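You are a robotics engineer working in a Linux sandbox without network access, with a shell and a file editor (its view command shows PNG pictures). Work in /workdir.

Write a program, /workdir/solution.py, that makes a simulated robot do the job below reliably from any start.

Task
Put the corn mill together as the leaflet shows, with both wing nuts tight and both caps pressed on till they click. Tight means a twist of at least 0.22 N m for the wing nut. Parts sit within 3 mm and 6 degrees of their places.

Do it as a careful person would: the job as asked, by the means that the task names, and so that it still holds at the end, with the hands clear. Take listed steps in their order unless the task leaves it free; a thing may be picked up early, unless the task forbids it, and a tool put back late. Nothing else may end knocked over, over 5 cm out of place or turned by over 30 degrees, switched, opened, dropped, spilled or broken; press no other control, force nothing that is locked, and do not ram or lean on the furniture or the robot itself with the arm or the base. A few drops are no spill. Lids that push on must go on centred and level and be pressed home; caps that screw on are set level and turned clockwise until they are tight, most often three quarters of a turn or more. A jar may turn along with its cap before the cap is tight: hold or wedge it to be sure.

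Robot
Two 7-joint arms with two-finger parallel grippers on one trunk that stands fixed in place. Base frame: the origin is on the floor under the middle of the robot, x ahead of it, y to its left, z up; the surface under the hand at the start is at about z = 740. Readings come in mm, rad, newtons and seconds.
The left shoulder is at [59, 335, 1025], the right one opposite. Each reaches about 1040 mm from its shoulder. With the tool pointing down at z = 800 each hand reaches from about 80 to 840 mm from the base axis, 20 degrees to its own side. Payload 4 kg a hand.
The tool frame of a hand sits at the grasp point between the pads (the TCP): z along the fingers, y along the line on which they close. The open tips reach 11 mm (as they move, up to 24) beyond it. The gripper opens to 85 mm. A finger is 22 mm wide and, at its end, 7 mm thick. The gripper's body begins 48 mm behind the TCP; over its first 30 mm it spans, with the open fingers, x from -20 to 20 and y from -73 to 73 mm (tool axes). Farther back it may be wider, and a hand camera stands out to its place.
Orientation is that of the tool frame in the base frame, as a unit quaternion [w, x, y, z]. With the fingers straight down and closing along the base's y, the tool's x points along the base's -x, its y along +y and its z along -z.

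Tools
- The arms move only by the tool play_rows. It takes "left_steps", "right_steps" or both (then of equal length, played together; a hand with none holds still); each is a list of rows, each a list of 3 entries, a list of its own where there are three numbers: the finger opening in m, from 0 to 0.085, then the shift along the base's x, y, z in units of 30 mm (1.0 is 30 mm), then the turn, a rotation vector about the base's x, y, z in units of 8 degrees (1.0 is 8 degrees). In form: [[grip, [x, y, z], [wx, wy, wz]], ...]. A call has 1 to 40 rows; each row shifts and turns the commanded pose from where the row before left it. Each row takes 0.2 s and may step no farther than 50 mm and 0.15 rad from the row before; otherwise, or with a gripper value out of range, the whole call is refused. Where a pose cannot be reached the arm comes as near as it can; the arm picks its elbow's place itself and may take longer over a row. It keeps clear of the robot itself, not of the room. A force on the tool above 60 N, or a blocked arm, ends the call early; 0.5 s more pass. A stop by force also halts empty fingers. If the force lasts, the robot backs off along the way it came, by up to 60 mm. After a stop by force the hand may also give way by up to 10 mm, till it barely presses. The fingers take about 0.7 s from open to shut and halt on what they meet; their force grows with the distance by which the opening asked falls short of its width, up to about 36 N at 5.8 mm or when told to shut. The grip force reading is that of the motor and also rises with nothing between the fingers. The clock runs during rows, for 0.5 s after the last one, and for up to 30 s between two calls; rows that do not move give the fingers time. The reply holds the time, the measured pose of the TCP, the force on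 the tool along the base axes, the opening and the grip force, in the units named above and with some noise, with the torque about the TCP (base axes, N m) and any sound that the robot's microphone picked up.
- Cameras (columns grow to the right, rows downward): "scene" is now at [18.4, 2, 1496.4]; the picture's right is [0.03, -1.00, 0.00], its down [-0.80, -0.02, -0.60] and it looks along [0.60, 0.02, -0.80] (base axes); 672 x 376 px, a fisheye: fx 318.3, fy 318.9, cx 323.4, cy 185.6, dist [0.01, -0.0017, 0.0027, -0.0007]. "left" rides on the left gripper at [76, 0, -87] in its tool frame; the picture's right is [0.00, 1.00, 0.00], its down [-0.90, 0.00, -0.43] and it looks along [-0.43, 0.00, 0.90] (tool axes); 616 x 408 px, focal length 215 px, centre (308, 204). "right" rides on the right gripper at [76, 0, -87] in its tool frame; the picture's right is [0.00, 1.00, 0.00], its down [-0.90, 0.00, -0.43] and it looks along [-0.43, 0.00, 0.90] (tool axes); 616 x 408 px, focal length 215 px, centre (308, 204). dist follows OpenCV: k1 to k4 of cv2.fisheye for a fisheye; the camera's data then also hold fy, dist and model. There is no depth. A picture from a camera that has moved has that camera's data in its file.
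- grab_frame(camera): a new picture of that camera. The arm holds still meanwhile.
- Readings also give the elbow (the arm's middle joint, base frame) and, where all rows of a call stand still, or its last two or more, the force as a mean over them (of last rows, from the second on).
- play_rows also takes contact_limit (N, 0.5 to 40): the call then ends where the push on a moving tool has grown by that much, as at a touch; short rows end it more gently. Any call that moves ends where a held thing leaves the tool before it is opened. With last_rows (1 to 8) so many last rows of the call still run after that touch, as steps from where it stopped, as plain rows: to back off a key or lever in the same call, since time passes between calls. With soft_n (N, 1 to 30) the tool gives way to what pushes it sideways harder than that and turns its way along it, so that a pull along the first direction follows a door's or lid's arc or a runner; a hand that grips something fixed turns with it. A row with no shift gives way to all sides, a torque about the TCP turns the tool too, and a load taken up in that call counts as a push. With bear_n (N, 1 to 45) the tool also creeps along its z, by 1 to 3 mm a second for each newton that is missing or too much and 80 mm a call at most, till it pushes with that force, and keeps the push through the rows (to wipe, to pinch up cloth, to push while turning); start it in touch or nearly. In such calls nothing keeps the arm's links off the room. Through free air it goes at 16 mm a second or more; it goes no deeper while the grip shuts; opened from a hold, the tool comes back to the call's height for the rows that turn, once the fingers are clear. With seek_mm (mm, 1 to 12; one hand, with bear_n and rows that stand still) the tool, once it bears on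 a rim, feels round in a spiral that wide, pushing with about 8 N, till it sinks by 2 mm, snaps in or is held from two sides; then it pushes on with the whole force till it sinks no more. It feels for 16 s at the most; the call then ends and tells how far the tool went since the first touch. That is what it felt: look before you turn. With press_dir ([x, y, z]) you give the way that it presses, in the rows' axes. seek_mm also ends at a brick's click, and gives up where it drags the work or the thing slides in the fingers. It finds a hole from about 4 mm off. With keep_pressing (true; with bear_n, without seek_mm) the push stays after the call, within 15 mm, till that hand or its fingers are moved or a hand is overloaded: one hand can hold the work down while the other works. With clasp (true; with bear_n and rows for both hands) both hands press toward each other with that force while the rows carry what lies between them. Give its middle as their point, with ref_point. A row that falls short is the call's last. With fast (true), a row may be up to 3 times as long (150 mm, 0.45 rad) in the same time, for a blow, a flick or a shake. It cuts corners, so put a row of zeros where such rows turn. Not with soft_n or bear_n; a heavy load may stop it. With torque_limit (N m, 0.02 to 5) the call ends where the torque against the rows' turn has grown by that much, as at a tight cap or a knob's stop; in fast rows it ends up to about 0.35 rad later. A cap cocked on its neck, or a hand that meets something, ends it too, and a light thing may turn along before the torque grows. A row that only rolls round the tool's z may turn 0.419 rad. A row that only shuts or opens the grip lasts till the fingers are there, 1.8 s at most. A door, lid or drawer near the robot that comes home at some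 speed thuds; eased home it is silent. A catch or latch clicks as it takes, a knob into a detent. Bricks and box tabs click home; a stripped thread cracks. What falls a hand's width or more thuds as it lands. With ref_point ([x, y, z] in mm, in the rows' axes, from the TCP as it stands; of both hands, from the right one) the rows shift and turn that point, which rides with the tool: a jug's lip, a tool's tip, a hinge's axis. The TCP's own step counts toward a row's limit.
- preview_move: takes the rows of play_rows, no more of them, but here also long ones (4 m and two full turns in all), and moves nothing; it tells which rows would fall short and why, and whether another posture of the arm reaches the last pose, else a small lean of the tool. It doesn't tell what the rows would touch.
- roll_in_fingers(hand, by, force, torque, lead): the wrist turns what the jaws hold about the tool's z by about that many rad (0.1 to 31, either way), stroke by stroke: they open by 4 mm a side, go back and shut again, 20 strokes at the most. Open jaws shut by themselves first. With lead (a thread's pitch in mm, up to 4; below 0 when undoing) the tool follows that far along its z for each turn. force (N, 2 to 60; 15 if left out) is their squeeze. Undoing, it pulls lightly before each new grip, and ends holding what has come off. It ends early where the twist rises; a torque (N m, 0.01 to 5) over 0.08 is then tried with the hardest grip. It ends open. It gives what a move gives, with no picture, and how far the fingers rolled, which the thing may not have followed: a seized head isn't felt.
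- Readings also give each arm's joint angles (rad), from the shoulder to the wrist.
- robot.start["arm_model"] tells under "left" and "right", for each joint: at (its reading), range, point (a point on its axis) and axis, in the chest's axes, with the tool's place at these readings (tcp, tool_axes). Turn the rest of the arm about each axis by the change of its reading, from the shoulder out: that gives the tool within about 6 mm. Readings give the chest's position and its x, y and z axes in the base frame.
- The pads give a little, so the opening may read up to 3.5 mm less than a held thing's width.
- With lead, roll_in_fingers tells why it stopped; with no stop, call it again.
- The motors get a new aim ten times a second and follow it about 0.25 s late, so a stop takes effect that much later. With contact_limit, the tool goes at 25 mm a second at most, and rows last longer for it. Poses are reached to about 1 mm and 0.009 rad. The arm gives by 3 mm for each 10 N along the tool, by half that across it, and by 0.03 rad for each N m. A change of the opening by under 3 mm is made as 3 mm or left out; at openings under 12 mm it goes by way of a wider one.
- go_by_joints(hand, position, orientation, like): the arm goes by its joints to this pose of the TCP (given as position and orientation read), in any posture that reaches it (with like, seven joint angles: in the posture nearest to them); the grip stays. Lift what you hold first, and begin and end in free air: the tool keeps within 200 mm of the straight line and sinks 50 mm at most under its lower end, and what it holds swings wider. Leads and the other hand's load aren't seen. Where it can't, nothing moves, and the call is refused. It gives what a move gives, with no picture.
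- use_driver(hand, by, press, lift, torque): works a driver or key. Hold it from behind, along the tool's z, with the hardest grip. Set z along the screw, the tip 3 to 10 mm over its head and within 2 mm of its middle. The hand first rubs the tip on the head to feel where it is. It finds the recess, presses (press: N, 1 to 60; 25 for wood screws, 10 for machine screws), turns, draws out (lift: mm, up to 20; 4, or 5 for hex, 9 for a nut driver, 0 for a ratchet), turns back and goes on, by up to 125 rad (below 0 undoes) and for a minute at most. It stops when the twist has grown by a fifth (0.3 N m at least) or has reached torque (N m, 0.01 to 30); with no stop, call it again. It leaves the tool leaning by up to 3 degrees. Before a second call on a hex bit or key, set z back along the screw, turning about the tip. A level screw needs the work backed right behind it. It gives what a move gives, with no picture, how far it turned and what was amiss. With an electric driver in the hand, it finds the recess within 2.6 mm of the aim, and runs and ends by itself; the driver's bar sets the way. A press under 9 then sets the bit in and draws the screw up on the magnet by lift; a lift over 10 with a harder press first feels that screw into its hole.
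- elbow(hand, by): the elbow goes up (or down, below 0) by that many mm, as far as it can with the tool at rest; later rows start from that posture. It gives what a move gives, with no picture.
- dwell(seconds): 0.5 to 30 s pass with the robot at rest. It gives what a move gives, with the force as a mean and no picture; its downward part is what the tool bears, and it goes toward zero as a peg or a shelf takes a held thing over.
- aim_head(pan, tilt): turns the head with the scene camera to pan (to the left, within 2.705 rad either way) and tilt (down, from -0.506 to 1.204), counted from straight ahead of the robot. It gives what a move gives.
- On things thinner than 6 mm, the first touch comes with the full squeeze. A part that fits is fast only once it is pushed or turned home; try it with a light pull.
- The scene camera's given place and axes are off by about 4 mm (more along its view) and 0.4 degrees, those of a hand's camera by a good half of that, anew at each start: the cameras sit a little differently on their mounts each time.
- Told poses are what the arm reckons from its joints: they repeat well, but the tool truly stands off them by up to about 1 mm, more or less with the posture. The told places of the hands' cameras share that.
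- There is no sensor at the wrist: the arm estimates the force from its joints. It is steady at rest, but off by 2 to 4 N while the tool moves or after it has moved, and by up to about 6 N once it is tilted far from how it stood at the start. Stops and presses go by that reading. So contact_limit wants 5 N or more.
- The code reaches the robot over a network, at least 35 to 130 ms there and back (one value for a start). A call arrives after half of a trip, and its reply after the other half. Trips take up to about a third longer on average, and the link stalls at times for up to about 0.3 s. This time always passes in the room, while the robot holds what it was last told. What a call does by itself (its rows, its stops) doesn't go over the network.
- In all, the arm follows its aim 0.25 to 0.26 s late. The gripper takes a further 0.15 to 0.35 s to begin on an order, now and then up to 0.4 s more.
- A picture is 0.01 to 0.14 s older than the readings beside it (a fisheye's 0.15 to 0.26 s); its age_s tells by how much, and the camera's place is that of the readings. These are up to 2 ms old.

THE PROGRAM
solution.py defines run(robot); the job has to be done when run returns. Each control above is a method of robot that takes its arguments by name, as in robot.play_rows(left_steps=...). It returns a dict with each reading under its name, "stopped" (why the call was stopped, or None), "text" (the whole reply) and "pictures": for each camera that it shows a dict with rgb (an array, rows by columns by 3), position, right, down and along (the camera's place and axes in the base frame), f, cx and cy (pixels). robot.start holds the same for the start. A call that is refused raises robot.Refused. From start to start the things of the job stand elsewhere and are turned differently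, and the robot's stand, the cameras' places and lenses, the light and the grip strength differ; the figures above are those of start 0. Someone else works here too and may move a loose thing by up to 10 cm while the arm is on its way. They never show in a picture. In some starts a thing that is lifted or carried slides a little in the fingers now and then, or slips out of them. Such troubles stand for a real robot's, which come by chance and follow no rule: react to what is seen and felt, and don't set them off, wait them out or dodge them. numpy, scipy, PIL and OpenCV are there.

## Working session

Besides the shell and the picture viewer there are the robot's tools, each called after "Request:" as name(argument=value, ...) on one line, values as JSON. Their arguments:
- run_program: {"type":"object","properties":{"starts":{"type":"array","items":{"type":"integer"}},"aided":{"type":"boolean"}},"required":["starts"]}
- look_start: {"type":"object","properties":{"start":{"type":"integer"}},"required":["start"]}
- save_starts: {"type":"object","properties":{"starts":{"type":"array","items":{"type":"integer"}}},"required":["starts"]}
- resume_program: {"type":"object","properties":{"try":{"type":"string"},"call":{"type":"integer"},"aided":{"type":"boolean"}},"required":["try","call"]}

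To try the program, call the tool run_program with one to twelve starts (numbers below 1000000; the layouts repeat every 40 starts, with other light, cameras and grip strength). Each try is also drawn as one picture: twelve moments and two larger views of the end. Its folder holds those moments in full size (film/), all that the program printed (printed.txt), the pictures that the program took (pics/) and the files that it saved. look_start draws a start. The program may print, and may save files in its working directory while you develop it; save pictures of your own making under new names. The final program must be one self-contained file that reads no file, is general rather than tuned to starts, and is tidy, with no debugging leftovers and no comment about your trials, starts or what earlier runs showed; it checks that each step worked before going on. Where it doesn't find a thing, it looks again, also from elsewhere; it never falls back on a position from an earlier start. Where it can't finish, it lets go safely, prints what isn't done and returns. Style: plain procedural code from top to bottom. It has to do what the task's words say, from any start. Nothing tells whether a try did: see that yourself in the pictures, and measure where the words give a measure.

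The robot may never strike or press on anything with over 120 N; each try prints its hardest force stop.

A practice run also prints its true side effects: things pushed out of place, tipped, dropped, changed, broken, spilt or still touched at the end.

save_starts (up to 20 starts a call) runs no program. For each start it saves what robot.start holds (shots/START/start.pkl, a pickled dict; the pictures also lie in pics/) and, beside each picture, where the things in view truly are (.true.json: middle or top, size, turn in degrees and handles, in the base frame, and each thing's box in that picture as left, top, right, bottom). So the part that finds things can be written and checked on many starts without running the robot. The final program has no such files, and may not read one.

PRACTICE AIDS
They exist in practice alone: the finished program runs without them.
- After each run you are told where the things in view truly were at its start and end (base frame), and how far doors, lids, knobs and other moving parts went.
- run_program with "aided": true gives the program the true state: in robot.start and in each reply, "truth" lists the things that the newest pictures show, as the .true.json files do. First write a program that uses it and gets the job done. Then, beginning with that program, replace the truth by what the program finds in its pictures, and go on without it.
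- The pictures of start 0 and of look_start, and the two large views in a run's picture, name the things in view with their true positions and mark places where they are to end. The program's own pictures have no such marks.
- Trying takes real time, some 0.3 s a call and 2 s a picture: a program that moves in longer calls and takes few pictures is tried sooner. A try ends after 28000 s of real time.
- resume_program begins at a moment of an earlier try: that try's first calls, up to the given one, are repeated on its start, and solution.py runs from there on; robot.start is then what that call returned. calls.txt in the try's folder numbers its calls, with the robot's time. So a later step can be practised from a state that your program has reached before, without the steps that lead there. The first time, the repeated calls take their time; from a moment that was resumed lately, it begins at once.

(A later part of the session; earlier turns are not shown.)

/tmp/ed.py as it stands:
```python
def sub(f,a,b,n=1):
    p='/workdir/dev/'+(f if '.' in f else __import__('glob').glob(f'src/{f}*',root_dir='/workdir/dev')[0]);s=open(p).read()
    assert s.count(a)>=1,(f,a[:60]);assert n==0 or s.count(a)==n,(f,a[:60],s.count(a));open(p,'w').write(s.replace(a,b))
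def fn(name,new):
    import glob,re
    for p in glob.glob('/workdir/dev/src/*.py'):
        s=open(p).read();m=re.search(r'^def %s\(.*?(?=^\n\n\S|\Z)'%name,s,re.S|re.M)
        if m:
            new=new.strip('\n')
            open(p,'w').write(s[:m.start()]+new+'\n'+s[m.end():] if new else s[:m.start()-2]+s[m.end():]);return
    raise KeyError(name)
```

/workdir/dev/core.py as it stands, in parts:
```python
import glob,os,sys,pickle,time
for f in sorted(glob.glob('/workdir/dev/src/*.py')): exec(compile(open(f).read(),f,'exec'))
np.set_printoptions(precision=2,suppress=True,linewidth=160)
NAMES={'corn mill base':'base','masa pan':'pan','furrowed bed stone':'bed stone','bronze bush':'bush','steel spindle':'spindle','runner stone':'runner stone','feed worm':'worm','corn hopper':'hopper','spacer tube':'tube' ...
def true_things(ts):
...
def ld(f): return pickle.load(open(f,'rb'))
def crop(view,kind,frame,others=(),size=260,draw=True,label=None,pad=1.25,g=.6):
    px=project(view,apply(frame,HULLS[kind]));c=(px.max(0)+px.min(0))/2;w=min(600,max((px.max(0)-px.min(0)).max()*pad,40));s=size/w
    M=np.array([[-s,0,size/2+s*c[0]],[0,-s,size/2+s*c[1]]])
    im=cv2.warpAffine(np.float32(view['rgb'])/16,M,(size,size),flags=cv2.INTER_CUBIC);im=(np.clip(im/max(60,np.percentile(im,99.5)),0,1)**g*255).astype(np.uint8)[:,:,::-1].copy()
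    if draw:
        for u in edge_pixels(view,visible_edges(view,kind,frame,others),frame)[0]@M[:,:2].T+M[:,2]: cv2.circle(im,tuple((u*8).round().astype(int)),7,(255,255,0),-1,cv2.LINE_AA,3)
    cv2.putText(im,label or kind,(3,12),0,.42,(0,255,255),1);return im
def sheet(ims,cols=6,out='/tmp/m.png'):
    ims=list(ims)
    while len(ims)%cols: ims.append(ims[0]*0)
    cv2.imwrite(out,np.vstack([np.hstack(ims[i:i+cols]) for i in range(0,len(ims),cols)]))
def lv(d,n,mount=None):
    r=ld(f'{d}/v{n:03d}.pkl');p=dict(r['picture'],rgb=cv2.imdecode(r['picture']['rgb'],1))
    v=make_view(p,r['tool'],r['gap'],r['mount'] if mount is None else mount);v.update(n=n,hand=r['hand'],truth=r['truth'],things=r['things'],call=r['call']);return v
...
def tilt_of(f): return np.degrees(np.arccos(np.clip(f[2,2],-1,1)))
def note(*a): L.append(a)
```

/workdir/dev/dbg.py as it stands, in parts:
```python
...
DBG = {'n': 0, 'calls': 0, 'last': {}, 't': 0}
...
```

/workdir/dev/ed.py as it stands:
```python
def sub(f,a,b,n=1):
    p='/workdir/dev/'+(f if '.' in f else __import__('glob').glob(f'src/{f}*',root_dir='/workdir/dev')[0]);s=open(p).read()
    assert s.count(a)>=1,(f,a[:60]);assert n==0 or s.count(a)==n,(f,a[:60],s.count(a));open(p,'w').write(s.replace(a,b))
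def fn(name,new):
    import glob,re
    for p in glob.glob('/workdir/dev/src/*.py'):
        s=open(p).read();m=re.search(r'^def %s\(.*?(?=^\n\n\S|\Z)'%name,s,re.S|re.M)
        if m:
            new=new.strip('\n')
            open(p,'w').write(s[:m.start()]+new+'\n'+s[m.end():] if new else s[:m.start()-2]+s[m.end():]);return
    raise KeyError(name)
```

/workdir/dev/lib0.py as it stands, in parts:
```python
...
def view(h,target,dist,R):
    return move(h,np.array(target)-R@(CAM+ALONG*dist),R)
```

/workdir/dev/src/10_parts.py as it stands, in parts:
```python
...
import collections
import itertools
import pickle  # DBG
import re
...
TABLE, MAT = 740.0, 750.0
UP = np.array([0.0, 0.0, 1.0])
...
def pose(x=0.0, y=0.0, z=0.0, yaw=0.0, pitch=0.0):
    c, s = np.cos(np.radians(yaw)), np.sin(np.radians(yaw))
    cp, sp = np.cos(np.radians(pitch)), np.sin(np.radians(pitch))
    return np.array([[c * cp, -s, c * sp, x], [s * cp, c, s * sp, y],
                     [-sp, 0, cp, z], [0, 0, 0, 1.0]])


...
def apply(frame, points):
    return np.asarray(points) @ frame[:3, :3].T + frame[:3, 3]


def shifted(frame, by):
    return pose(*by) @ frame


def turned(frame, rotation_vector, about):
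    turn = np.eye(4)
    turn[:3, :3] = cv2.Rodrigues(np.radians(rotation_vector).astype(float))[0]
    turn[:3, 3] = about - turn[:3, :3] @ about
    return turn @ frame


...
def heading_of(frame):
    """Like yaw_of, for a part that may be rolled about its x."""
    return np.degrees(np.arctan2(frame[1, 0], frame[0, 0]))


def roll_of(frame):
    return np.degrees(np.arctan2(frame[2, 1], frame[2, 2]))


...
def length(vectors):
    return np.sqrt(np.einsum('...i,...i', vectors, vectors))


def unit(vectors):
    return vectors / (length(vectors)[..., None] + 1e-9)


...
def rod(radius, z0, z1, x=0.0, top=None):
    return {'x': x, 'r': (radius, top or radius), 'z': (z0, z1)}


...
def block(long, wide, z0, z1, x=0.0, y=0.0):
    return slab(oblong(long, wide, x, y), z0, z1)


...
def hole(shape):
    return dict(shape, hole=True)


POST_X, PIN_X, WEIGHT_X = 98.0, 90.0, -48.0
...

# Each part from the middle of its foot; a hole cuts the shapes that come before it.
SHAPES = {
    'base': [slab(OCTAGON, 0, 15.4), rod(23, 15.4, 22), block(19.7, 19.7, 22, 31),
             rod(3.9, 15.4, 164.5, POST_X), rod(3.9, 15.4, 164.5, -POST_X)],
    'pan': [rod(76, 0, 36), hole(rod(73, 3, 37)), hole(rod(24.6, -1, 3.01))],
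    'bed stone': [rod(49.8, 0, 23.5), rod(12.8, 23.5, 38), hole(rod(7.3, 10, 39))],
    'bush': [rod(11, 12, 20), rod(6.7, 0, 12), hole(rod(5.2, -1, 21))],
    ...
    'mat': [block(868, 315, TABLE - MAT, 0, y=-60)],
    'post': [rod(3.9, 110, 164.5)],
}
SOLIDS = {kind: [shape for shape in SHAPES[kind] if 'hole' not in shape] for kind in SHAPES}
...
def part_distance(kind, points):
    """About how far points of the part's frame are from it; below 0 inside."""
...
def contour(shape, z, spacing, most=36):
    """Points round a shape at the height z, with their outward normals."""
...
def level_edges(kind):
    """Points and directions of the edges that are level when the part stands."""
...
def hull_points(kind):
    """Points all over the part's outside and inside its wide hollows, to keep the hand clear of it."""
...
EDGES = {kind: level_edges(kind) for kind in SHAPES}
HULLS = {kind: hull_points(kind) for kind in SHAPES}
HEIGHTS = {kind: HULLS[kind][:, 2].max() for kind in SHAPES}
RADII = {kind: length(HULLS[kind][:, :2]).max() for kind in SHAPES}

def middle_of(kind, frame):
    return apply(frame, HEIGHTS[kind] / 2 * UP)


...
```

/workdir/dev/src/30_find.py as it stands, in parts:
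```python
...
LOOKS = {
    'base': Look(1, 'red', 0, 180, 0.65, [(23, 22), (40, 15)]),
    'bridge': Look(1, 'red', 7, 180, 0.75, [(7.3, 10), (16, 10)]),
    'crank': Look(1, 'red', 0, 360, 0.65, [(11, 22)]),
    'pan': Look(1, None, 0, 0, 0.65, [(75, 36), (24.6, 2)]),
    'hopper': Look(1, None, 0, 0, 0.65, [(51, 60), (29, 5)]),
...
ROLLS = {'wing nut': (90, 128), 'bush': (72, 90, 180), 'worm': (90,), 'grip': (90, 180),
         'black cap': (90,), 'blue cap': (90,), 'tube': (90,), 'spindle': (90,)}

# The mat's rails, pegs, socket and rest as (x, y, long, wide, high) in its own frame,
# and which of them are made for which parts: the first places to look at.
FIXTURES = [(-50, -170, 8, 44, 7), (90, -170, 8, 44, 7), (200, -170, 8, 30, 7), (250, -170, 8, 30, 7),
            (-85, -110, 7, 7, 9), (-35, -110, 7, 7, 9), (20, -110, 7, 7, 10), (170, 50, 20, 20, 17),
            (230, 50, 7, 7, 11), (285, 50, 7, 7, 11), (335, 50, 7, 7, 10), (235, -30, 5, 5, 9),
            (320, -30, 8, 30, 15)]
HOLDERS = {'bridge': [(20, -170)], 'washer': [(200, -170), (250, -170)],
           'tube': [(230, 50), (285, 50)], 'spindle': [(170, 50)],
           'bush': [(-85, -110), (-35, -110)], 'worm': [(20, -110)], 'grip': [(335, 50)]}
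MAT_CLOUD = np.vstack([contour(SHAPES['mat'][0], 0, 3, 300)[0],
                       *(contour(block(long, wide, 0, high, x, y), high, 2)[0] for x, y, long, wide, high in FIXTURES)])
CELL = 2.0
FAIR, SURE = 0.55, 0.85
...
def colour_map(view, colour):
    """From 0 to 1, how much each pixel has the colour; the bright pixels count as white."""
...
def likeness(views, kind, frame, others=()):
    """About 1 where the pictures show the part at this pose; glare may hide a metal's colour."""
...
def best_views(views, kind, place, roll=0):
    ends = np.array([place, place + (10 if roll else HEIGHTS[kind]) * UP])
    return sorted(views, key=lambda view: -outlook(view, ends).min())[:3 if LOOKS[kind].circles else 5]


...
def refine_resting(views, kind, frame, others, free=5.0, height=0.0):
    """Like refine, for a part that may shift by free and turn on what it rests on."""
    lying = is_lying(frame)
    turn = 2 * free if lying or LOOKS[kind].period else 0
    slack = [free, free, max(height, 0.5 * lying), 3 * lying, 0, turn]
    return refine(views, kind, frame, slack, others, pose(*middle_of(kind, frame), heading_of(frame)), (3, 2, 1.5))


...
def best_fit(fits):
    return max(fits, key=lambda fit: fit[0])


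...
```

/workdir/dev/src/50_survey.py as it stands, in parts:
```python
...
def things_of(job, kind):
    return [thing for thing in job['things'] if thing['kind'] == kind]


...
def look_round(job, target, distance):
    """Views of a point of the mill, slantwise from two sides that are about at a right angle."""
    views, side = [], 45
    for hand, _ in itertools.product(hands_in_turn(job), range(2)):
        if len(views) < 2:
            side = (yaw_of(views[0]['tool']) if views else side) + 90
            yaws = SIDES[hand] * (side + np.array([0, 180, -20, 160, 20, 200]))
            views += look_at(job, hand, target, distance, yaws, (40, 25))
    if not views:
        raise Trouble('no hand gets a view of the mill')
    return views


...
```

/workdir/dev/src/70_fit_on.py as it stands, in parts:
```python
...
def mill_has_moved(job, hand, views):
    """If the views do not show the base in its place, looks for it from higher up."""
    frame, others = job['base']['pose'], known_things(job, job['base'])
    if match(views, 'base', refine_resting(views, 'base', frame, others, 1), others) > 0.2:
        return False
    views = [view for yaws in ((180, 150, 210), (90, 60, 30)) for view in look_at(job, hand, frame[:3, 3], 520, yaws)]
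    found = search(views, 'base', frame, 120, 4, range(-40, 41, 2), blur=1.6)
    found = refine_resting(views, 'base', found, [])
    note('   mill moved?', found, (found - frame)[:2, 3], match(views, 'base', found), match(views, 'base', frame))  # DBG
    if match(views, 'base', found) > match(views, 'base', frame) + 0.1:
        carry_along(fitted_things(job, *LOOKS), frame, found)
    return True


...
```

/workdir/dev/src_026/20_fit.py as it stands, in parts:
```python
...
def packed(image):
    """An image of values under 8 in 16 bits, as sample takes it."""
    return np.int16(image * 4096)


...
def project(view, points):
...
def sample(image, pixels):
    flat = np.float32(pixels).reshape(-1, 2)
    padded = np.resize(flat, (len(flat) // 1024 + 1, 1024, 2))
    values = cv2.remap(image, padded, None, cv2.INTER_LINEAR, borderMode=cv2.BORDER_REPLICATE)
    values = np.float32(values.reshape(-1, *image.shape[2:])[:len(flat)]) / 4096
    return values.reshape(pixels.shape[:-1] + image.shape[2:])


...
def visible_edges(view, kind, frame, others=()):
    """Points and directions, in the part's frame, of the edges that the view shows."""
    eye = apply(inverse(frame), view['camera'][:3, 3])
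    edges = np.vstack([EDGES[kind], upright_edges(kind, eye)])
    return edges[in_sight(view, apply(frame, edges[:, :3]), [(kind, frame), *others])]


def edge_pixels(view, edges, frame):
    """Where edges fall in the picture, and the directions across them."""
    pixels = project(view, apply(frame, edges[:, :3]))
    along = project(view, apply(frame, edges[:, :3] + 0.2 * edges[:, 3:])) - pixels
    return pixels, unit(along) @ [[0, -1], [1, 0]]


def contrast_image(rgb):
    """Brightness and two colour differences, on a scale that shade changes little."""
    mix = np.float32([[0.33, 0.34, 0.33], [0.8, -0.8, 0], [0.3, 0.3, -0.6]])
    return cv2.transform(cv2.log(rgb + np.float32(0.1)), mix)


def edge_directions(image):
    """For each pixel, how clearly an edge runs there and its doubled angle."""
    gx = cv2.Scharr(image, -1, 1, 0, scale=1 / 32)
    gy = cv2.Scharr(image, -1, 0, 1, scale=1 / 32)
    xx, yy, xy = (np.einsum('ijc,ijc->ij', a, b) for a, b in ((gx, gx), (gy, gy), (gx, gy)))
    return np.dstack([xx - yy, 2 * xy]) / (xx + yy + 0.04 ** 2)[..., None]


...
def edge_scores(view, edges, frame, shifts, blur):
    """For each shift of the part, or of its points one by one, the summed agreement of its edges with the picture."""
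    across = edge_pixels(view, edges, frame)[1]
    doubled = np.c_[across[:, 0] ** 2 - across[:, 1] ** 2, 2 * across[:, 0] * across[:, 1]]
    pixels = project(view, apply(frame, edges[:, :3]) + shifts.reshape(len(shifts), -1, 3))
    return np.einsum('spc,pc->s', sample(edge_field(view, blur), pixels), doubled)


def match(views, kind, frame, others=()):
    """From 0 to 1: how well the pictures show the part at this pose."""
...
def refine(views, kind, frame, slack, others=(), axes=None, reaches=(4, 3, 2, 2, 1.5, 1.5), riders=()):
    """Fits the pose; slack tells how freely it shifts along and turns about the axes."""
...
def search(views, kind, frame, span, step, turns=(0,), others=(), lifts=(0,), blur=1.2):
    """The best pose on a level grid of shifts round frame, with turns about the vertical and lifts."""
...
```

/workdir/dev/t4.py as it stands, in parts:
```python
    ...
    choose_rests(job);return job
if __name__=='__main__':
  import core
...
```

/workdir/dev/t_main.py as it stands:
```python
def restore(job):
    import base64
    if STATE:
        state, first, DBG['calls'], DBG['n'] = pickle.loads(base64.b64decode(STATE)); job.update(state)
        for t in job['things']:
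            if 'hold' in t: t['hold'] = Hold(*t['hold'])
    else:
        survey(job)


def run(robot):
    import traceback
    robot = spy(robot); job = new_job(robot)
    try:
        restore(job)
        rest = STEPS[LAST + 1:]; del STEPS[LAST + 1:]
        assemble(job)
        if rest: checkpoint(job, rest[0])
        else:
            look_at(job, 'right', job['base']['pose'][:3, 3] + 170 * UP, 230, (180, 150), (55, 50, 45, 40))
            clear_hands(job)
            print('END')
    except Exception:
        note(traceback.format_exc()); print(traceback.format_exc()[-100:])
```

```bash
cd /workdir/dev; export OMP_NUM_THREADS=1; cat > /tmp/e5.py <<'EOF'
import sys; sys.path.insert(0,'/workdir/dev')
from ed import *
sub('30',"""# The mat's rails, pegs, socket and rest as (x, y, long, wide, high) in its own frame,
# and which of them are made for which parts: the first places to look at.
FIXTURES = [(-50, -170, 8, 44, 7), (90, -170, 8, 44, 7), (200, -170, 8, 30, 7), (250, -170, 8, 30, 7),
            (-85, -110, 7, 7, 9), (-35, -110, 7, 7, 9), (20, -110, 7, 7, 10), (170, 50, 20, 20, 17),
            (230, 50, 7, 7, 11), (285, 50, 7, 7, 11), (335, 50, 7, 7, 10), (235, -30, 5, 5, 9),
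            (320, -30, 8, 30, 15)]
""","""# Which of the mat's fixtures are made for which parts: the first places to look at.
""")
sub('30',"""MAT_CLOUD = np.vstack([contour(SHAPES['mat'][0], 0, 3, 300)[0],
                       *(contour(block(long, wide, 0, high, x, y), high, 2)[0] for x, y, long, wide, high in FIXTURES)])
""","""MAT_CLOUD = np.vstack([contour(shape, shape['z'][1], 2, 300)[0] for shape in SHAPES['mat'] + SHAPES['fixtures']])
""")
sub('10',"""
# Each part from the middle""","""
# The mat's rails, pegs, socket and rest as (x, y, long, wide, high) in its own frame.
FIXTURES = [(-50, -170, 8, 44, 7), (90, -170, 8, 44, 7), (200, -170, 8, 30, 7), (250, -170, 8, 30, 7),
            (-85, -110, 7, 7, 9), (-35, -110, 7, 7, 9), (20, -110, 7, 7, 10), (170, 50, 20, 20, 17),
            (230, 50, 7, 7, 11), (285, 50, 7, 7, 11), (335, 50, 7, 7, 10), (235, -30, 5, 5, 9),
            (320, -30, 8, 30, 15)]

# Each part from the middle""")
sub('10',"""    'post': [""","""    'fixtures': [block(long, wide, 0, high, x, y) for x, y, long, wide, high in FIXTURES],
    'post': [""")
sub('10',"import itertools\n","import functools\nimport itertools\n")
sub('10',"""def middle_of(""",'''@functools.cache
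def body_points(kind):
    """Points that fill the part."""
    ranges = [slice(low + 0.9, high, 2.0) for low, high in zip(HULLS[kind].min(0), HULLS[kind].max(0))]
    points = np.mgrid[ranges].reshape(3, -1).T
    return points[part_distance(kind, points) < 0]


def middle_of(''')
sub('70',"""    found = search(views, 'base', frame, 120""","""    if not views:
        return True
    found = search(views, 'base', frame, 120""")
EOF
python3 /tmp/e5.py; cat > src/35_stray.py <<'EOF'


# ---------------------------------------------------------------- finding a part that rests on other things

GRID = 3.0
TWO_ENDED = ('tube', 'worm', 'washer', 'bridge')
STEEPEST = {'pan': 45, 'bed stone': 50, 'runner stone': 50, 'hopper': 100, 'spindle': 120, 'washer': 25,
            'tube': 90, 'worm': 90}


def without_known(view, known):
    """A copy of a view in which the edges of known things count for nothing."""
    field = edge_directions(contrast_image(np.float32(view['rgb']) / 4096))
    for thing in known:
        edges = visible_edges(view, *thing, [other for other in known if other is not thing])
        spacing = max(RADII[thing[0]] / 36, 1.5)
        edges = np.vstack([edges + np.c_[edges[:, 3:] * along, 0 * edges[:, 3:]] for along in np.arange(-spacing, spacing, 0.7)])
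        pixels, across = edge_pixels(view, edges, thing[1])
        doubled = np.c_[across[:, 0] ** 2 - across[:, 1] ** 2, 2 * across[:, 0] * across[:, 1]]
        for aside in np.arange(-2, 2.1, 0.67):
            x, y = np.clip(np.rint(pixels + aside * across), 0, np.array(field.shape[1::-1]) - 1).astype(int).T
            field[y, x] *= ((unit(field[y, x]) * doubled).sum(1) < 0.5)[:, None]
    return dict(view, fields={blur: packed(cv2.GaussianBlur(field, (0, 0), blur)) for blur in (0.5, 1.2)})


def relief(points, corner, size):
    """The height of the highest point in each cell of a square grid."""
    cells = np.floor((points[:, :2] - corner) / GRID).astype(int)
    inside = ((cells >= 0) & (cells < size)).all(1)
    heights = np.full((size, size), -np.inf, np.float32)
    np.maximum.at(heights, tuple(cells[inside].T), np.float32(points[inside, 2]))
    return heights


def attitudes(kind, level):
    """The turns about its middle, level ones or tilted ones, at which to look for a part."""
    step = min(np.degrees(8 / max(RADII[kind], HEIGHTS[kind] / 2)), 24)
    rolls, pitches = (0, *ROLLS.get(kind, ())), (0,)
    if not level and kind in ('crank', 'bridge'):
        pitches = (8, -8, 17, -17, 27, -27)
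    elif not level:
        rolls = np.arange(STEEPEST.get(kind, 160), 0, -step)
        pitches = (0, 35, -35) if kind == 'wing nut' else (0,)
    for roll, pitch in itertools.product(rolls, pitches):
        share = 1 if kind in ('crank', 'bridge', 'wing nut') else abs(np.sin(np.radians(roll)))
        for yaw in np.linspace(0, 360, int(360 * share / step) + 1, endpoint=False):
            yield pose(yaw=yaw, pitch=pitch) @ turned(pose(z=-HEIGHTS[kind] / 2), [roll, 0, 0], np.zeros(3))


def resting_shifts(kind, attitude, ground, corner):
    """The shifts that set a part on the ground, a relief, with its weight between the points that bear it."""
    points = apply(attitude, body_points(kind))
    reach = int(abs(points[:, :2]).max() / GRID) + 1
    under = relief(points * [1, 1, -1], -(reach + 0.5) * GRID, 2 * reach + 1)
    x, y = np.nonzero(under > -np.inf)
    x, y = x[::len(x) // 500 + 1], y[::len(x) // 500 + 1]
    size, margin = len(ground) - 80, 40 - reach
    heights = np.lib.stride_tricks.sliding_window_view(ground, (size, size))[x + margin, y + margin]
    heights = heights.reshape(len(x), -1) + under[x, y, None]
    levels = heights.max(0)
    ways = np.array([pose(yaw=yaw)[:2, 0] for yaw in heading_of(attitude) + np.arange(0, 360, 45)])
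    beyond = ways @ ((np.c_[x, y] - reach) * GRID - points[:, :2].mean(0)).T > -GRID
    steady = (np.float32(beyond) @ np.float32(heights > levels - 4.5)).all(0)
    cells = np.mgrid[:size, :size].reshape(2, -1).T
    return np.c_[corner + (cells + 40.5) * GRID, levels][steady]


def fit_freely(views, kind, frame, known):
    """The pose near frame that fits best, at any height and tilt."""
    slack = [4, 4, 4, 8, 8, 8 * bool(LOOKS[kind].period)]
    return refine(views, kind, frame, slack, known, frame @ pose(z=HEIGHTS[kind] / 2), (4, 4, 3, 3, 2, 2, 1.5))


def rough_fits(views, kind, place, ground, corner, level):
    """For each attitude, the score and pose of the best place on the ground."""
    for attitude in attitudes(kind, level):
        shifts = resting_shifts(kind, attitude, ground, corner) - place
        frame, weights = shifted(attitude, place), np.ones(len(shifts))
        if LOOKS[kind].colour and len(shifts):
            points = apply(frame, body_points(kind)[::len(body_points(kind)) // 12]) + shifts[:, None]
            weights = np.mean([sample(colour_map(view, LOOKS[kind].colour), project(view, points)) for view in views], (0, 2))
            best = np.argsort(-weights)[:300]
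            shifts, weights = shifts[best], 0.3 + weights[best]
        if len(shifts):
            edges = [visible_edges(view, kind, frame) for view in views]
            edges = [shown[::len(shown) // 70 + 1] for shown in edges]
            scores = weights * sum(edge_scores(view, shown, frame, shifts, 1.2) for view, shown in zip(views, edges))
            yield scores.max() / max(sum(map(len, edges)), 12), shifted(frame, shifts[scores.argmax()])


def find_astray(views, kind, place, known, mat):
    """Fits of a part near place that may rest on known things or lean on them."""
    scene = [*known, ('mat', mat), ('fixtures', mat)]
    corner, fits = place[:2] - 85 * GRID, []
    ground = relief(np.vstack([apply(frame, body_points(name)) for name, frame in scene]), corner, 170)
    ground, bare = np.maximum(ground + 2, TABLE + 1), [without_known(view, scene) for view in views]
    for level in (True, False):
        rough = sorted(rough_fits(bare, kind, place + 40 * UP, ground, corner, level), key=lambda fit: -fit[0])
        for _, frame in rough[:8]:
            frame = fit_freely(views, kind, frame, known)
            fits.append((likeness(bare, kind, frame, known), frame))
            note('   astray', kind, _, *fits[-1], likeness(views, kind, frame, known))  # DBG
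        if fits and best_fit(fits)[0] > SURE:
            break
    return fits
EOF
cat > cases.py <<'EOF'
# collects drop cases with truth: run, kind, view lists, truth
from core import *
import re
C=[]
for d in sorted(glob.glob('/workdir/runs/%s*'%sys.argv[1])):
    mat=ld(d+'/ck0.pkl')[0]['mat'];cur=None
    for l in open(d+'/log.txt'):
        l=l.strip()
        if l.startswith('DROP'):
            cur=dict(d=d,kind=re.match(r'DROP (.*?) [\d.]+ \[',l)[1],sets=[],places=[],mat=mat);C.append(cur)
        elif cur and l.startswith('seek') and 'result' not in cur:
            a=re.findall(r'\[(.*?)\]',l);cur['places'].append(np.array(a[0].split(),float));cur['sets'].append(eval('['+a[1]+']'))
        elif cur and l.startswith('extra'): cur['close']=eval(l[6:])
        elif cur and l.startswith('RESULT') and 'result' not in cur:
            m=re.search(r'(\w+) \[(.*?)\] tilt (\d+)',l);cur['result']=m and m[1]
            if m:
                ns=sum(cur['sets'],[])
                if not ns: cur['result']=None;continue
                T=ld(f"{d}/v{ns[0]:03d}.pkl")['things'];cur['known']=[(t['kind'],t['pose']) for t in T if t['pose'] is not None]
                cur['c']=apply(T[0]['pose'],np.array(m[2].split(),float));cur['tilt']=int(m[3]);cur['lost']=[t['kind'] for t in T if t['pose'] is None];cur['rel']=np.array(m[2].split(),float)
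C=[c for c in C if c.get('result')]
C.sort(key=lambda c:(c['kind'],c['d']))
pickle.dump(C,open('/workdir/dev/cases%s.pkl'%sys.argv[1],'wb'));print(len(C))
EOF
python3 cases.py 027; cat > t14.py <<'EOF'
from core import *
def tm(k,f): return apply(f,(HULLS[k].max(0)+HULLS[k].min(0))/2)
C=ld('cases027.pkl')
if __name__=='__main__':
  if len(sys.argv)<2: print('; '.join('%d %s %s %s t%d'%(i,c['kind'][:5],c['d'].split('start')[1],c['rel'].astype(int).tolist(),c['tilt']) for i,c in enumerate(C) if c['result']!='first').replace(', ',','))
  for i in map(int,sys.argv[1:]):
    c=C[i];V=[lv(c['d'],n) for n in c['sets'][-1]];t0=time.time();k=c['kind']
    fits=find_astray(V,k,c['places'][-1]+[20,-25,0],c['known'],c['mat'])
    fits=sorted(fits,key=lambda f:-f[0]);ok=[length(tm(k,f)-c['c'])<5 for s,f in fits]
    s,f=fits[0];bad=[round(s,2) for (s,f) in fits if length(tm(k,f)-c['c'])>20][:1]
    print(i,k,len(V),'score %.2f full %.2f'%(s,likeness(V,k,f,c['known'])),'err',(tm(k,f)-c['c']).round(),'tilt %d/%d'%(tilt_of(f),c['tilt']),'wrong',*bad,'%ds'%(time.time()-t0),flush=True)
EOF
python3 t14.py
```

```text
105
1 bed s 17 [-1,0,52] t3; 2 bed s 2 [0,1,52] t3; 3 black 14 [-7,-22,97] t142; 6 bridg 12 [0,-2,39] t2; 12 bridg 3 [0,1,83] t10; 13 bridg 7 [1,1,122] t1; 14 bridg 8 [0,0,143] t0; 15 bush 12 [0,-2,44] t0; 17 bush 15 [-1,1,60] t0; 18 bush 15 [4,6,96] t0; 19 bush 16 [8,34,58] t180; 20 bush 16 [1,1,96] t0; 21 bush 17 [-60,20,54] t134; 22 bush 17 [-61,16,43] t147; 23 bush 18 [-17,-27,58] t180; 24 bush 2 [4,60,48] t18; 25 bush 3 [0,0,44] t0; 26 bush 7 [74,-108,10] t70; 27 bush 7 [83,-122,10] t180; 29 crank 15 [-204,117,14] t169; 30 crank 16 [167,-122,15] t90; 31 crank 2 [208,-82,12] t90; 32 crank 8 [192,-176,14] t90; 33 grip 12 [-1,-2,76] t0; 35 grip 15 [-22,-125,12] t90; 36 grip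 16 [0,-1,108] t0; 41 hoppe 14 [1,-2,102] t0; 42 hoppe 15 [11,-16,110] t18; 43 hoppe 17 [-7,7,87] t0; 44 hoppe 18 [-520,-284,286] t15; 46 hoppe 3 [-28,-61,60] t78; 47 pan 12 [-268,49,37] t16; 48 pan 13 [0,0,34] t0; 51 pan 3 [0,-6,40] t6; 52 runne 13 [-1,-1,42] t2; 53 runne 15 [1,-2,67] t0; 54 runne 16 [-1,-5,67] t0; 56 spind 13 [108,70,2] t97; 57 spind 15 [87,122,-4] t91; 59 spind 18 [0,-1,120] t0; 60 spind 3 [156,12,15] t100; 62 tube 10 [126,25,35] t63; 63 tube 10 [124,20,36] t62; 65 tube 13 [-43,-42,57] t81; 66 tube 13 [98,0,77] t0; 68 tube 15 [-99,0,77] t0; 69 tube 15 [-99,0,77] t0; 71 tube 16 [100,-1,77] t0; 72 tube 17 [-30,-4,105] t47; 73 tube 17 [-30,-4,105] t47; 77 tube 8 [97,-1,77] t0; 80 washe 12 [47,23,17] t180; 82 washe 14 [-97,1,17] t0; 83 washe 14 [217,-135,1] t0; 84 washe 15 [-98,0,139] t0; 87 washe 3 [98,0,82] t10; 89 wing  10 [348,116,-1] t90; 90 wing  14 [113,2,26] t0; 94 wing  17 [98,0,167] t0; 95 wing  2 [-98,-1,167] t0; 96 wing  2 [98,0,167] t0; 98 worm 12 [-15,-48,27] t90; 99 worm 13 [-4,-14,76] t5; 100 worm 17 [-17,-85,11] t90; 101 worm 18 [0,-1,102] t1; 103 worm 7 [-1,2,102] t1
```

```bash
cd /workdir/dev; export OMP_NUM_THREADS=1; (python3 t14.py 1 3 19 21 22 23 24 27 29 30 42 46 56 57 62 65 80 90 > /tmp/o1 2>&1 & python3 t14.py 2 31 32 35 43 47 51 52 53 60 72 83 89 98 99 100 > /tmp/o2 2>&1; wait); sort -n /tmp/o1 /tmp/o2 | cut -c1-150
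```

```text
1 bed stone 3 score 0.82 full 0.97 err [ 1.  0. -1.] tilt 2/3 wrong 4s
2 bed stone 3 score 0.78 full 0.92 err [ 1. -1. -0.] tilt 3/3 wrong 4s
3 black cap 3 score 0.33 full 0.36 err [1. 0. 1.] tilt 119/142 wrong 0.27 2s
19 bush 3 score 0.93 full 0.94 err [-0.  1.  1.] tilt 175/180 wrong 1s
21 bush 3 score 0.47 full 0.52 err [ -6.  -4. -14.] tilt 29/134 wrong 0.37 3s
22 bush 3 score 0.51 full 0.56 err [ 1. -2. -8.] tilt 159/147 wrong 0.14 3s
23 bush 3 score 0.99 full 0.99 err [ 0. -2. -5.] tilt 3/180 wrong 1s
24 bush 3 score 0.90 full 0.99 err [ 0. -0. -1.] tilt 16/18 wrong 0.39 3s
27 bush 3 score 0.96 full 0.96 err [0. 0. 2.] tilt 172/180 wrong 1s
29 crank 3 score 0.80 full 0.85 err [-4. -9. 35.] tilt 19/169 wrong 0.8 18s
30 crank 3 score 0.44 full 0.45 err [-19.  10.  18.] tilt 6/90 wrong 0.44 17s
31 crank 3 score 0.34 full 0.33 err [22.  3. 20.] tilt 2/90 wrong 0.34 20s
32 crank 3 score 0.43 full 0.43 err [ -4. -18.  20.] tilt 5/90 wrong 0.43 20s
35 grip 3 score 0.69 full 0.89 err [127.  -9.  68.] tilt 33/90 wrong 0.69 3s
42 hopper 3 score 0.53 full 0.61 err [  0.  -2. -27.] tilt 12/18 wrong 0.53 12s
43 hopper 3 score 0.65 full 0.85 err [ -1.   0. -19.] tilt 3/0 wrong 0.62 12s
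46 hopper 3 score 0.41 full 0.45 err [28.  9. -1.] tilt 28/78 wrong 0.41 14s
47 pan 3 score 1.15 full 1.19 err [1. 0. 0.] tilt 15/16 wrong 0.15 5s
51 pan 3 score 0.96 full 1.27 err [0. 0. 1.] tilt 5/6 wrong 5s
52 runner stone 3 score 0.73 full 1.02 err [-0.  0. -0.] tilt 1/2 wrong 6s
53 runner stone 3 score 0.73 full 1.02 err [ 0.  1. -0.] tilt 0/0 wrong 0.19 6s
56 spindle 3 score 0.62 full 0.62 err [ 66. -31.  -6.] tilt 89/97 wrong 0.62 17s
57 spindle 3 score 0.78 full 0.78 err [1. 0. 0.] tilt 91/91 wrong 0.58 16s
60 spindle 3 score 1.13 full 1.14 err [ 1.  0. -1.] tilt 100/100 wrong 0.78 18s
62 tube 3 score 0.63 full 0.87 err [ 0.  1. -1.] tilt 62/63 wrong 0.35 7s
65 tube 3 score 0.55 full 0.54 err [ -2.  -5. -33.] tilt 83/81 wrong 0.55 6s
72 tube 3 score 0.43 full 0.48 err [  1. -16. -63.] tilt 93/47 wrong 0.43 7s
80 washer 3 score 1.42 full 1.42 err [ 0. -0.  0.] tilt 0/180 wrong 0s
83 washer 3 score 1.01 full 1.01 err [0. 1. 1.] tilt 1/0 wrong 0s
89 wing nut 3 score 1.16 full 1.18 err [-99. 105.  11.] tilt 2/90 wrong 1.16 1s
90 wing nut 3 score 0.72 full 0.72 err [-18. -85. -15.] tilt 85/0 wrong 0.72 7s
98 worm 3 score 0.45 full 0.48 err [ 1. -0.  0.] tilt 42/90 wrong 3s
99 worm 3 score 0.35 full 0.33 err [  0. -17. -31.] tilt 40/5 wrong 0.35 3s
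100 worm 3 score 0.41 full 0.46 err [-0.  5. -6.] tilt 7/90 wrong 0.2 3s
```

```bash
cd /workdir/dev; export OMP_NUM_THREADS=1; cat > cv.py <<'EOF'
# cv.py case... : two crops of each drop case
from core import *
C=ld('cases%s.pkl'%os.environ.get('C','027'));ims=[]
for i in map(int,sys.argv[1:]):
    c=C[i];k=c['kind'];V=[lv(c['d'],n) for n in (c.get('close') or c['sets'][-1])[:2]]
    for v in V: ims.append(crop(v,'bush',pose(*c['c']-[0,0,10]),size=200,draw=False,pad=max(RADII[k],HEIGHTS[k]/2)/13+1.5,label='%d %s'%(i,k)))
sheet(ims)
EOF
python3 cv.py 98 100 90 29 30 32 46 56 21
```

```text
(no output)
```

View /tmp/m.png

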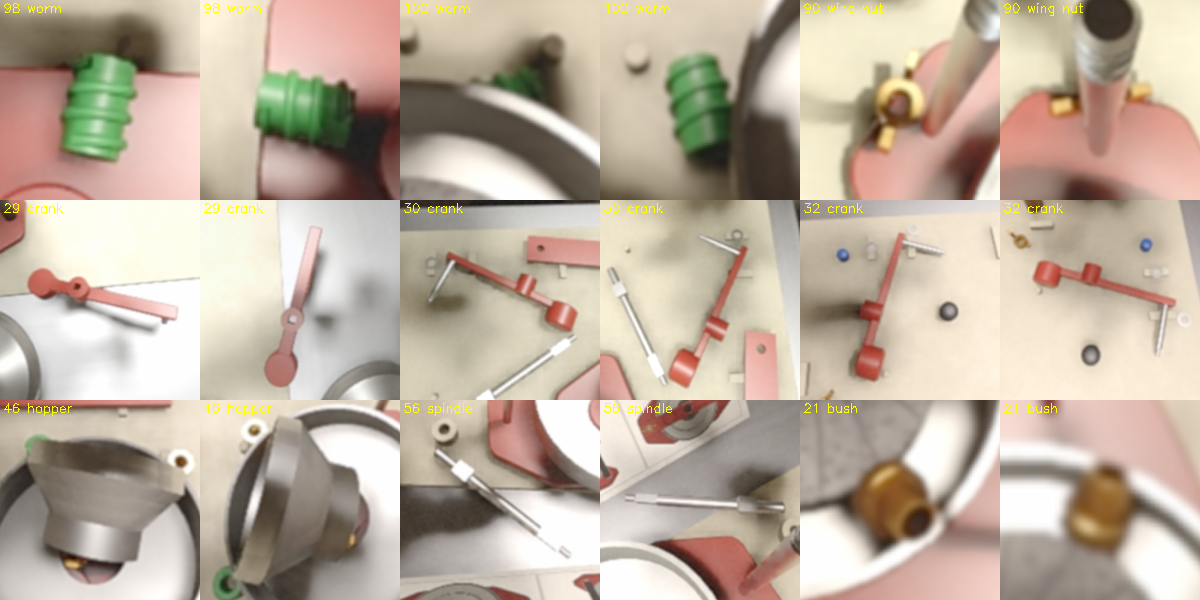

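```bash
cd /workdir/dev; export OMP_NUM_THREADS=1; cat > /tmp/a.py <<'EOF'
import sys; sys.path.insert(0,'/workdir/dev')
from t14 import *
def setshape(k,S):
    SHAPES[k]=S;SOLIDS[k]=[s for s in S if 'hole' not in s];EDGES[k]=level_edges(k);HULLS[k]=hull_points(k);body_points.cache_clear()
ROLLS['crank']=(90,270,180)
S=list(SHAPES['crank']);S[1]=rod(15.6,3,33.8,WEIGHT_X);setshape('crank',S)
for i in (30,32):
    c=C[i];V=[lv(c['d'],n) for n in c['sets'][-1]+c['close']]
    s,f=best_fit(find_astray(V[:3],'crank',c['places'][-1],c['known'],c['mat']));f=fit_freely(V,'crank',f,[]);print(i,s,(tm('crank',f)-c['c']),roll_of(f),np.degrees(np.arcsin(f[2,0])))
    o=[]
    for z0 in (0,1,2,3,4,5,6,8):
        S[1]=rod(15.6,z0,33.8,WEIGHT_X);setshape('crank',S);o.append('%g:%.3f'%(z0,match(V,'crank',f)))
    print(*o);S[1]=rod(15.6,3,33.8,WEIGHT_X);setshape('crank',S)
h=hole(rod(5.3,-1,31))
stand=[]
for r in ('027_start12','027_start15','027_start2'):
    d='/workdir/runs/'+r;job=ld(d+'/ck0.pkl')[0];f=things_of(job,'worm')[0]['pose'];V=[lv(d,n) for n in range(1,16)];V=[lv(d,v['n'],job['mounts'][v['hand']]) for v in best_views(V,'worm',f[:3,3])];stand.append((V,f))
for name,S in (('old',SHAPES['worm']),('2ribs',[rod(9.3,0,30),rod(11,24,26),rod(11,4,6),h]),('1rib',[rod(9.3,0,30),rod(11,24.5,26),h]),('core9.6',[rod(9.6,0,30),h]),('core9.3',[rod(9.3,0,30),h]),('core10',[rod(10,0,30),h])):
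    setshape('worm',S);o=['%.2f'%likeness(V,'worm',refine_resting(V,'worm',f,[])) for V,f in stand]
    for i in (98,100):
        c=C[i];V=[lv(c['d'],n) for n in c['sets'][-1]]
        s,f=best_fit(find_astray(V,'worm',c['places'][-1],c['known'],c['mat']));W=[lv(c['d'],n) for n in c['close']]
        o.append('| %.2f %s t%d close %.2f'%(s,(tm('worm',f)-c['c']).round(),tilt_of(f),likeness(W,'worm',fit_freely(W,'worm',f,c['known']),c['known'])))
    print(name,*o)
EOF
python3 /tmp/a.py
```

```text
30 0.6404272261330265 [-1.89  0.62 -0.21] -95.79348935211429 -0.26138631914626137
0:0.438 1:0.439 2:0.440 3:0.442 4:0.443 5:0.445 6:0.446 8:0.454
32 0.7134300355820506 [ 0.48 -0.38 -1.16] 90.75137465334454 0.8102635352103238
0:0.458 1:0.464 2:0.472 3:0.478 4:0.483 5:0.484 6:0.485 8:0.491
old 1.01 1.05 1.02 | 0.46 [ 1. -1. -0.] t40 close 0.41 | 0.41 [-0.  4. -6.] t6 close 0.28
2ribs 0.99 1.02 1.03 | 0.46 [ 6. -0.  5.] t9 close 0.36 | 0.44 [-1.  4.  8.] t12 close 0.20
1rib 0.96 0.98 0.99 | 0.52 [10. -1. -6.] t13 close 0.46 | 0.47 [-2. 11. -7.] t25 close 0.30
core9.6 0.96 0.96 0.93 | 0.75 [ 2. -1. -0.] t87 close 0.76 | 0.76 [-0. -1. -4.] t85 close 0.68
core9.3 0.94 0.93 0.92 | 0.77 [ 2. -1.  1.] t87 close 0.79 | 0.78 [-0. -0. -3.] t92 close 0.67
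core10 0.98 1.00 0.96 | 0.72 [ 2. -1. -1.] t87 close 0.73 | 0.76 [ 0. -1. -4.] t85 close 0.66
```

```bash
cd /workdir/dev; ls; wc -l src/*; cat build.py; cat ed.py
```

```text
ba.py
bias.py
build.py
cases.py
cases027.pkl
core.py
cv.py
dbg.py
dims.py
drops.py
ed.py
kin.py
lg
lib0.py
meas.py
mont.py
slid.py
src
src_021
src_023
src_024
src_026
st
stats.py
t1.py
t10.py
t11.py
t12.py
t13.py
t14.py
t2.py
t3.py
t4.py
t5.py
t6.py
t7.py
t8.py
t9.py
t_drop.py
t_main.py
t_small.py
t_survey.py
t_x.py
things1.pkl
tr.py
tune.py
vw.py
zc.py
   307 src/10_parts.py
   216 src/20_fit.py
   284 src/30_find.py
   105 src/35_stray.py
   352 src/40_arm.py
   107 src/50_survey.py
   398 src/60_pick.py
   347 src/70_fit_on.py
   174 src/80_fasten.py
   116 src/90_job.py
  2406 total
# build.py final | build.py [last=N] [from=RUN:TAG] [extra.py ...]
import sys,glob,base64,pickle
src=''.join(open(f).read() for f in sorted(glob.glob('/workdir/dev/src/*.py')))
opt=dict(a.split('=') for a in sys.argv[1:] if '=' in a);extra=[a for a in sys.argv[1:] if a.endswith('.py')] or ['/workdir/dev/t_main.py']
if sys.argv[1:]==['final']:
    src=''.join(l for l in src.splitlines(True) if not l.rstrip().endswith('# DBG'))
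else:
    state=None
    if 'from' in opt:
        r,t=opt['from'].split(':');d=glob.glob(f'/workdir/runs/{r}')[0];raw=open(f'{d}/ck{t}.pkl','rb').read();state=base64.b64encode(raw);print('resume',d.split('/')[-1],'call',pickle.loads(raw)[2])
    src+=open('/workdir/dev/dbg.py').read()+f'\n\nSTATE={state!r}\nLAST={opt.get("last",99)}\n'+''.join('\n\n'+open(f).read() for f in extra)
compile(src,'s','exec');open('/workdir/solution.py','w').write(src);print(src.count('\n'),'lines')
def sub(f,a,b,n=1):
    p='/workdir/dev/'+(f if '.' in f else __import__('glob').glob(f'src/{f}*',root_dir='/workdir/dev')[0]);s=open(p).read()
    assert s.count(a)>=1,(f,a[:60]);assert n==0 or s.count(a)==n,(f,a[:60],s.count(a));open(p,'w').write(s.replace(a,b))
def fn(name,new):
    import glob,re
    for p in glob.glob('/workdir/dev/src/*.py'):
        s=open(p).read();m=re.search(r'^def %s\(.*?(?=^\n\n\S|\Z)'%name,s,re.S|re.M)
        if m:
            new=new.strip('\n')
            open(p,'w').write(s[:m.start()]+new+'\n'+s[m.end():] if new else s[:m.start()-2]+s[m.end():]);return
    raise KeyError(name)
```

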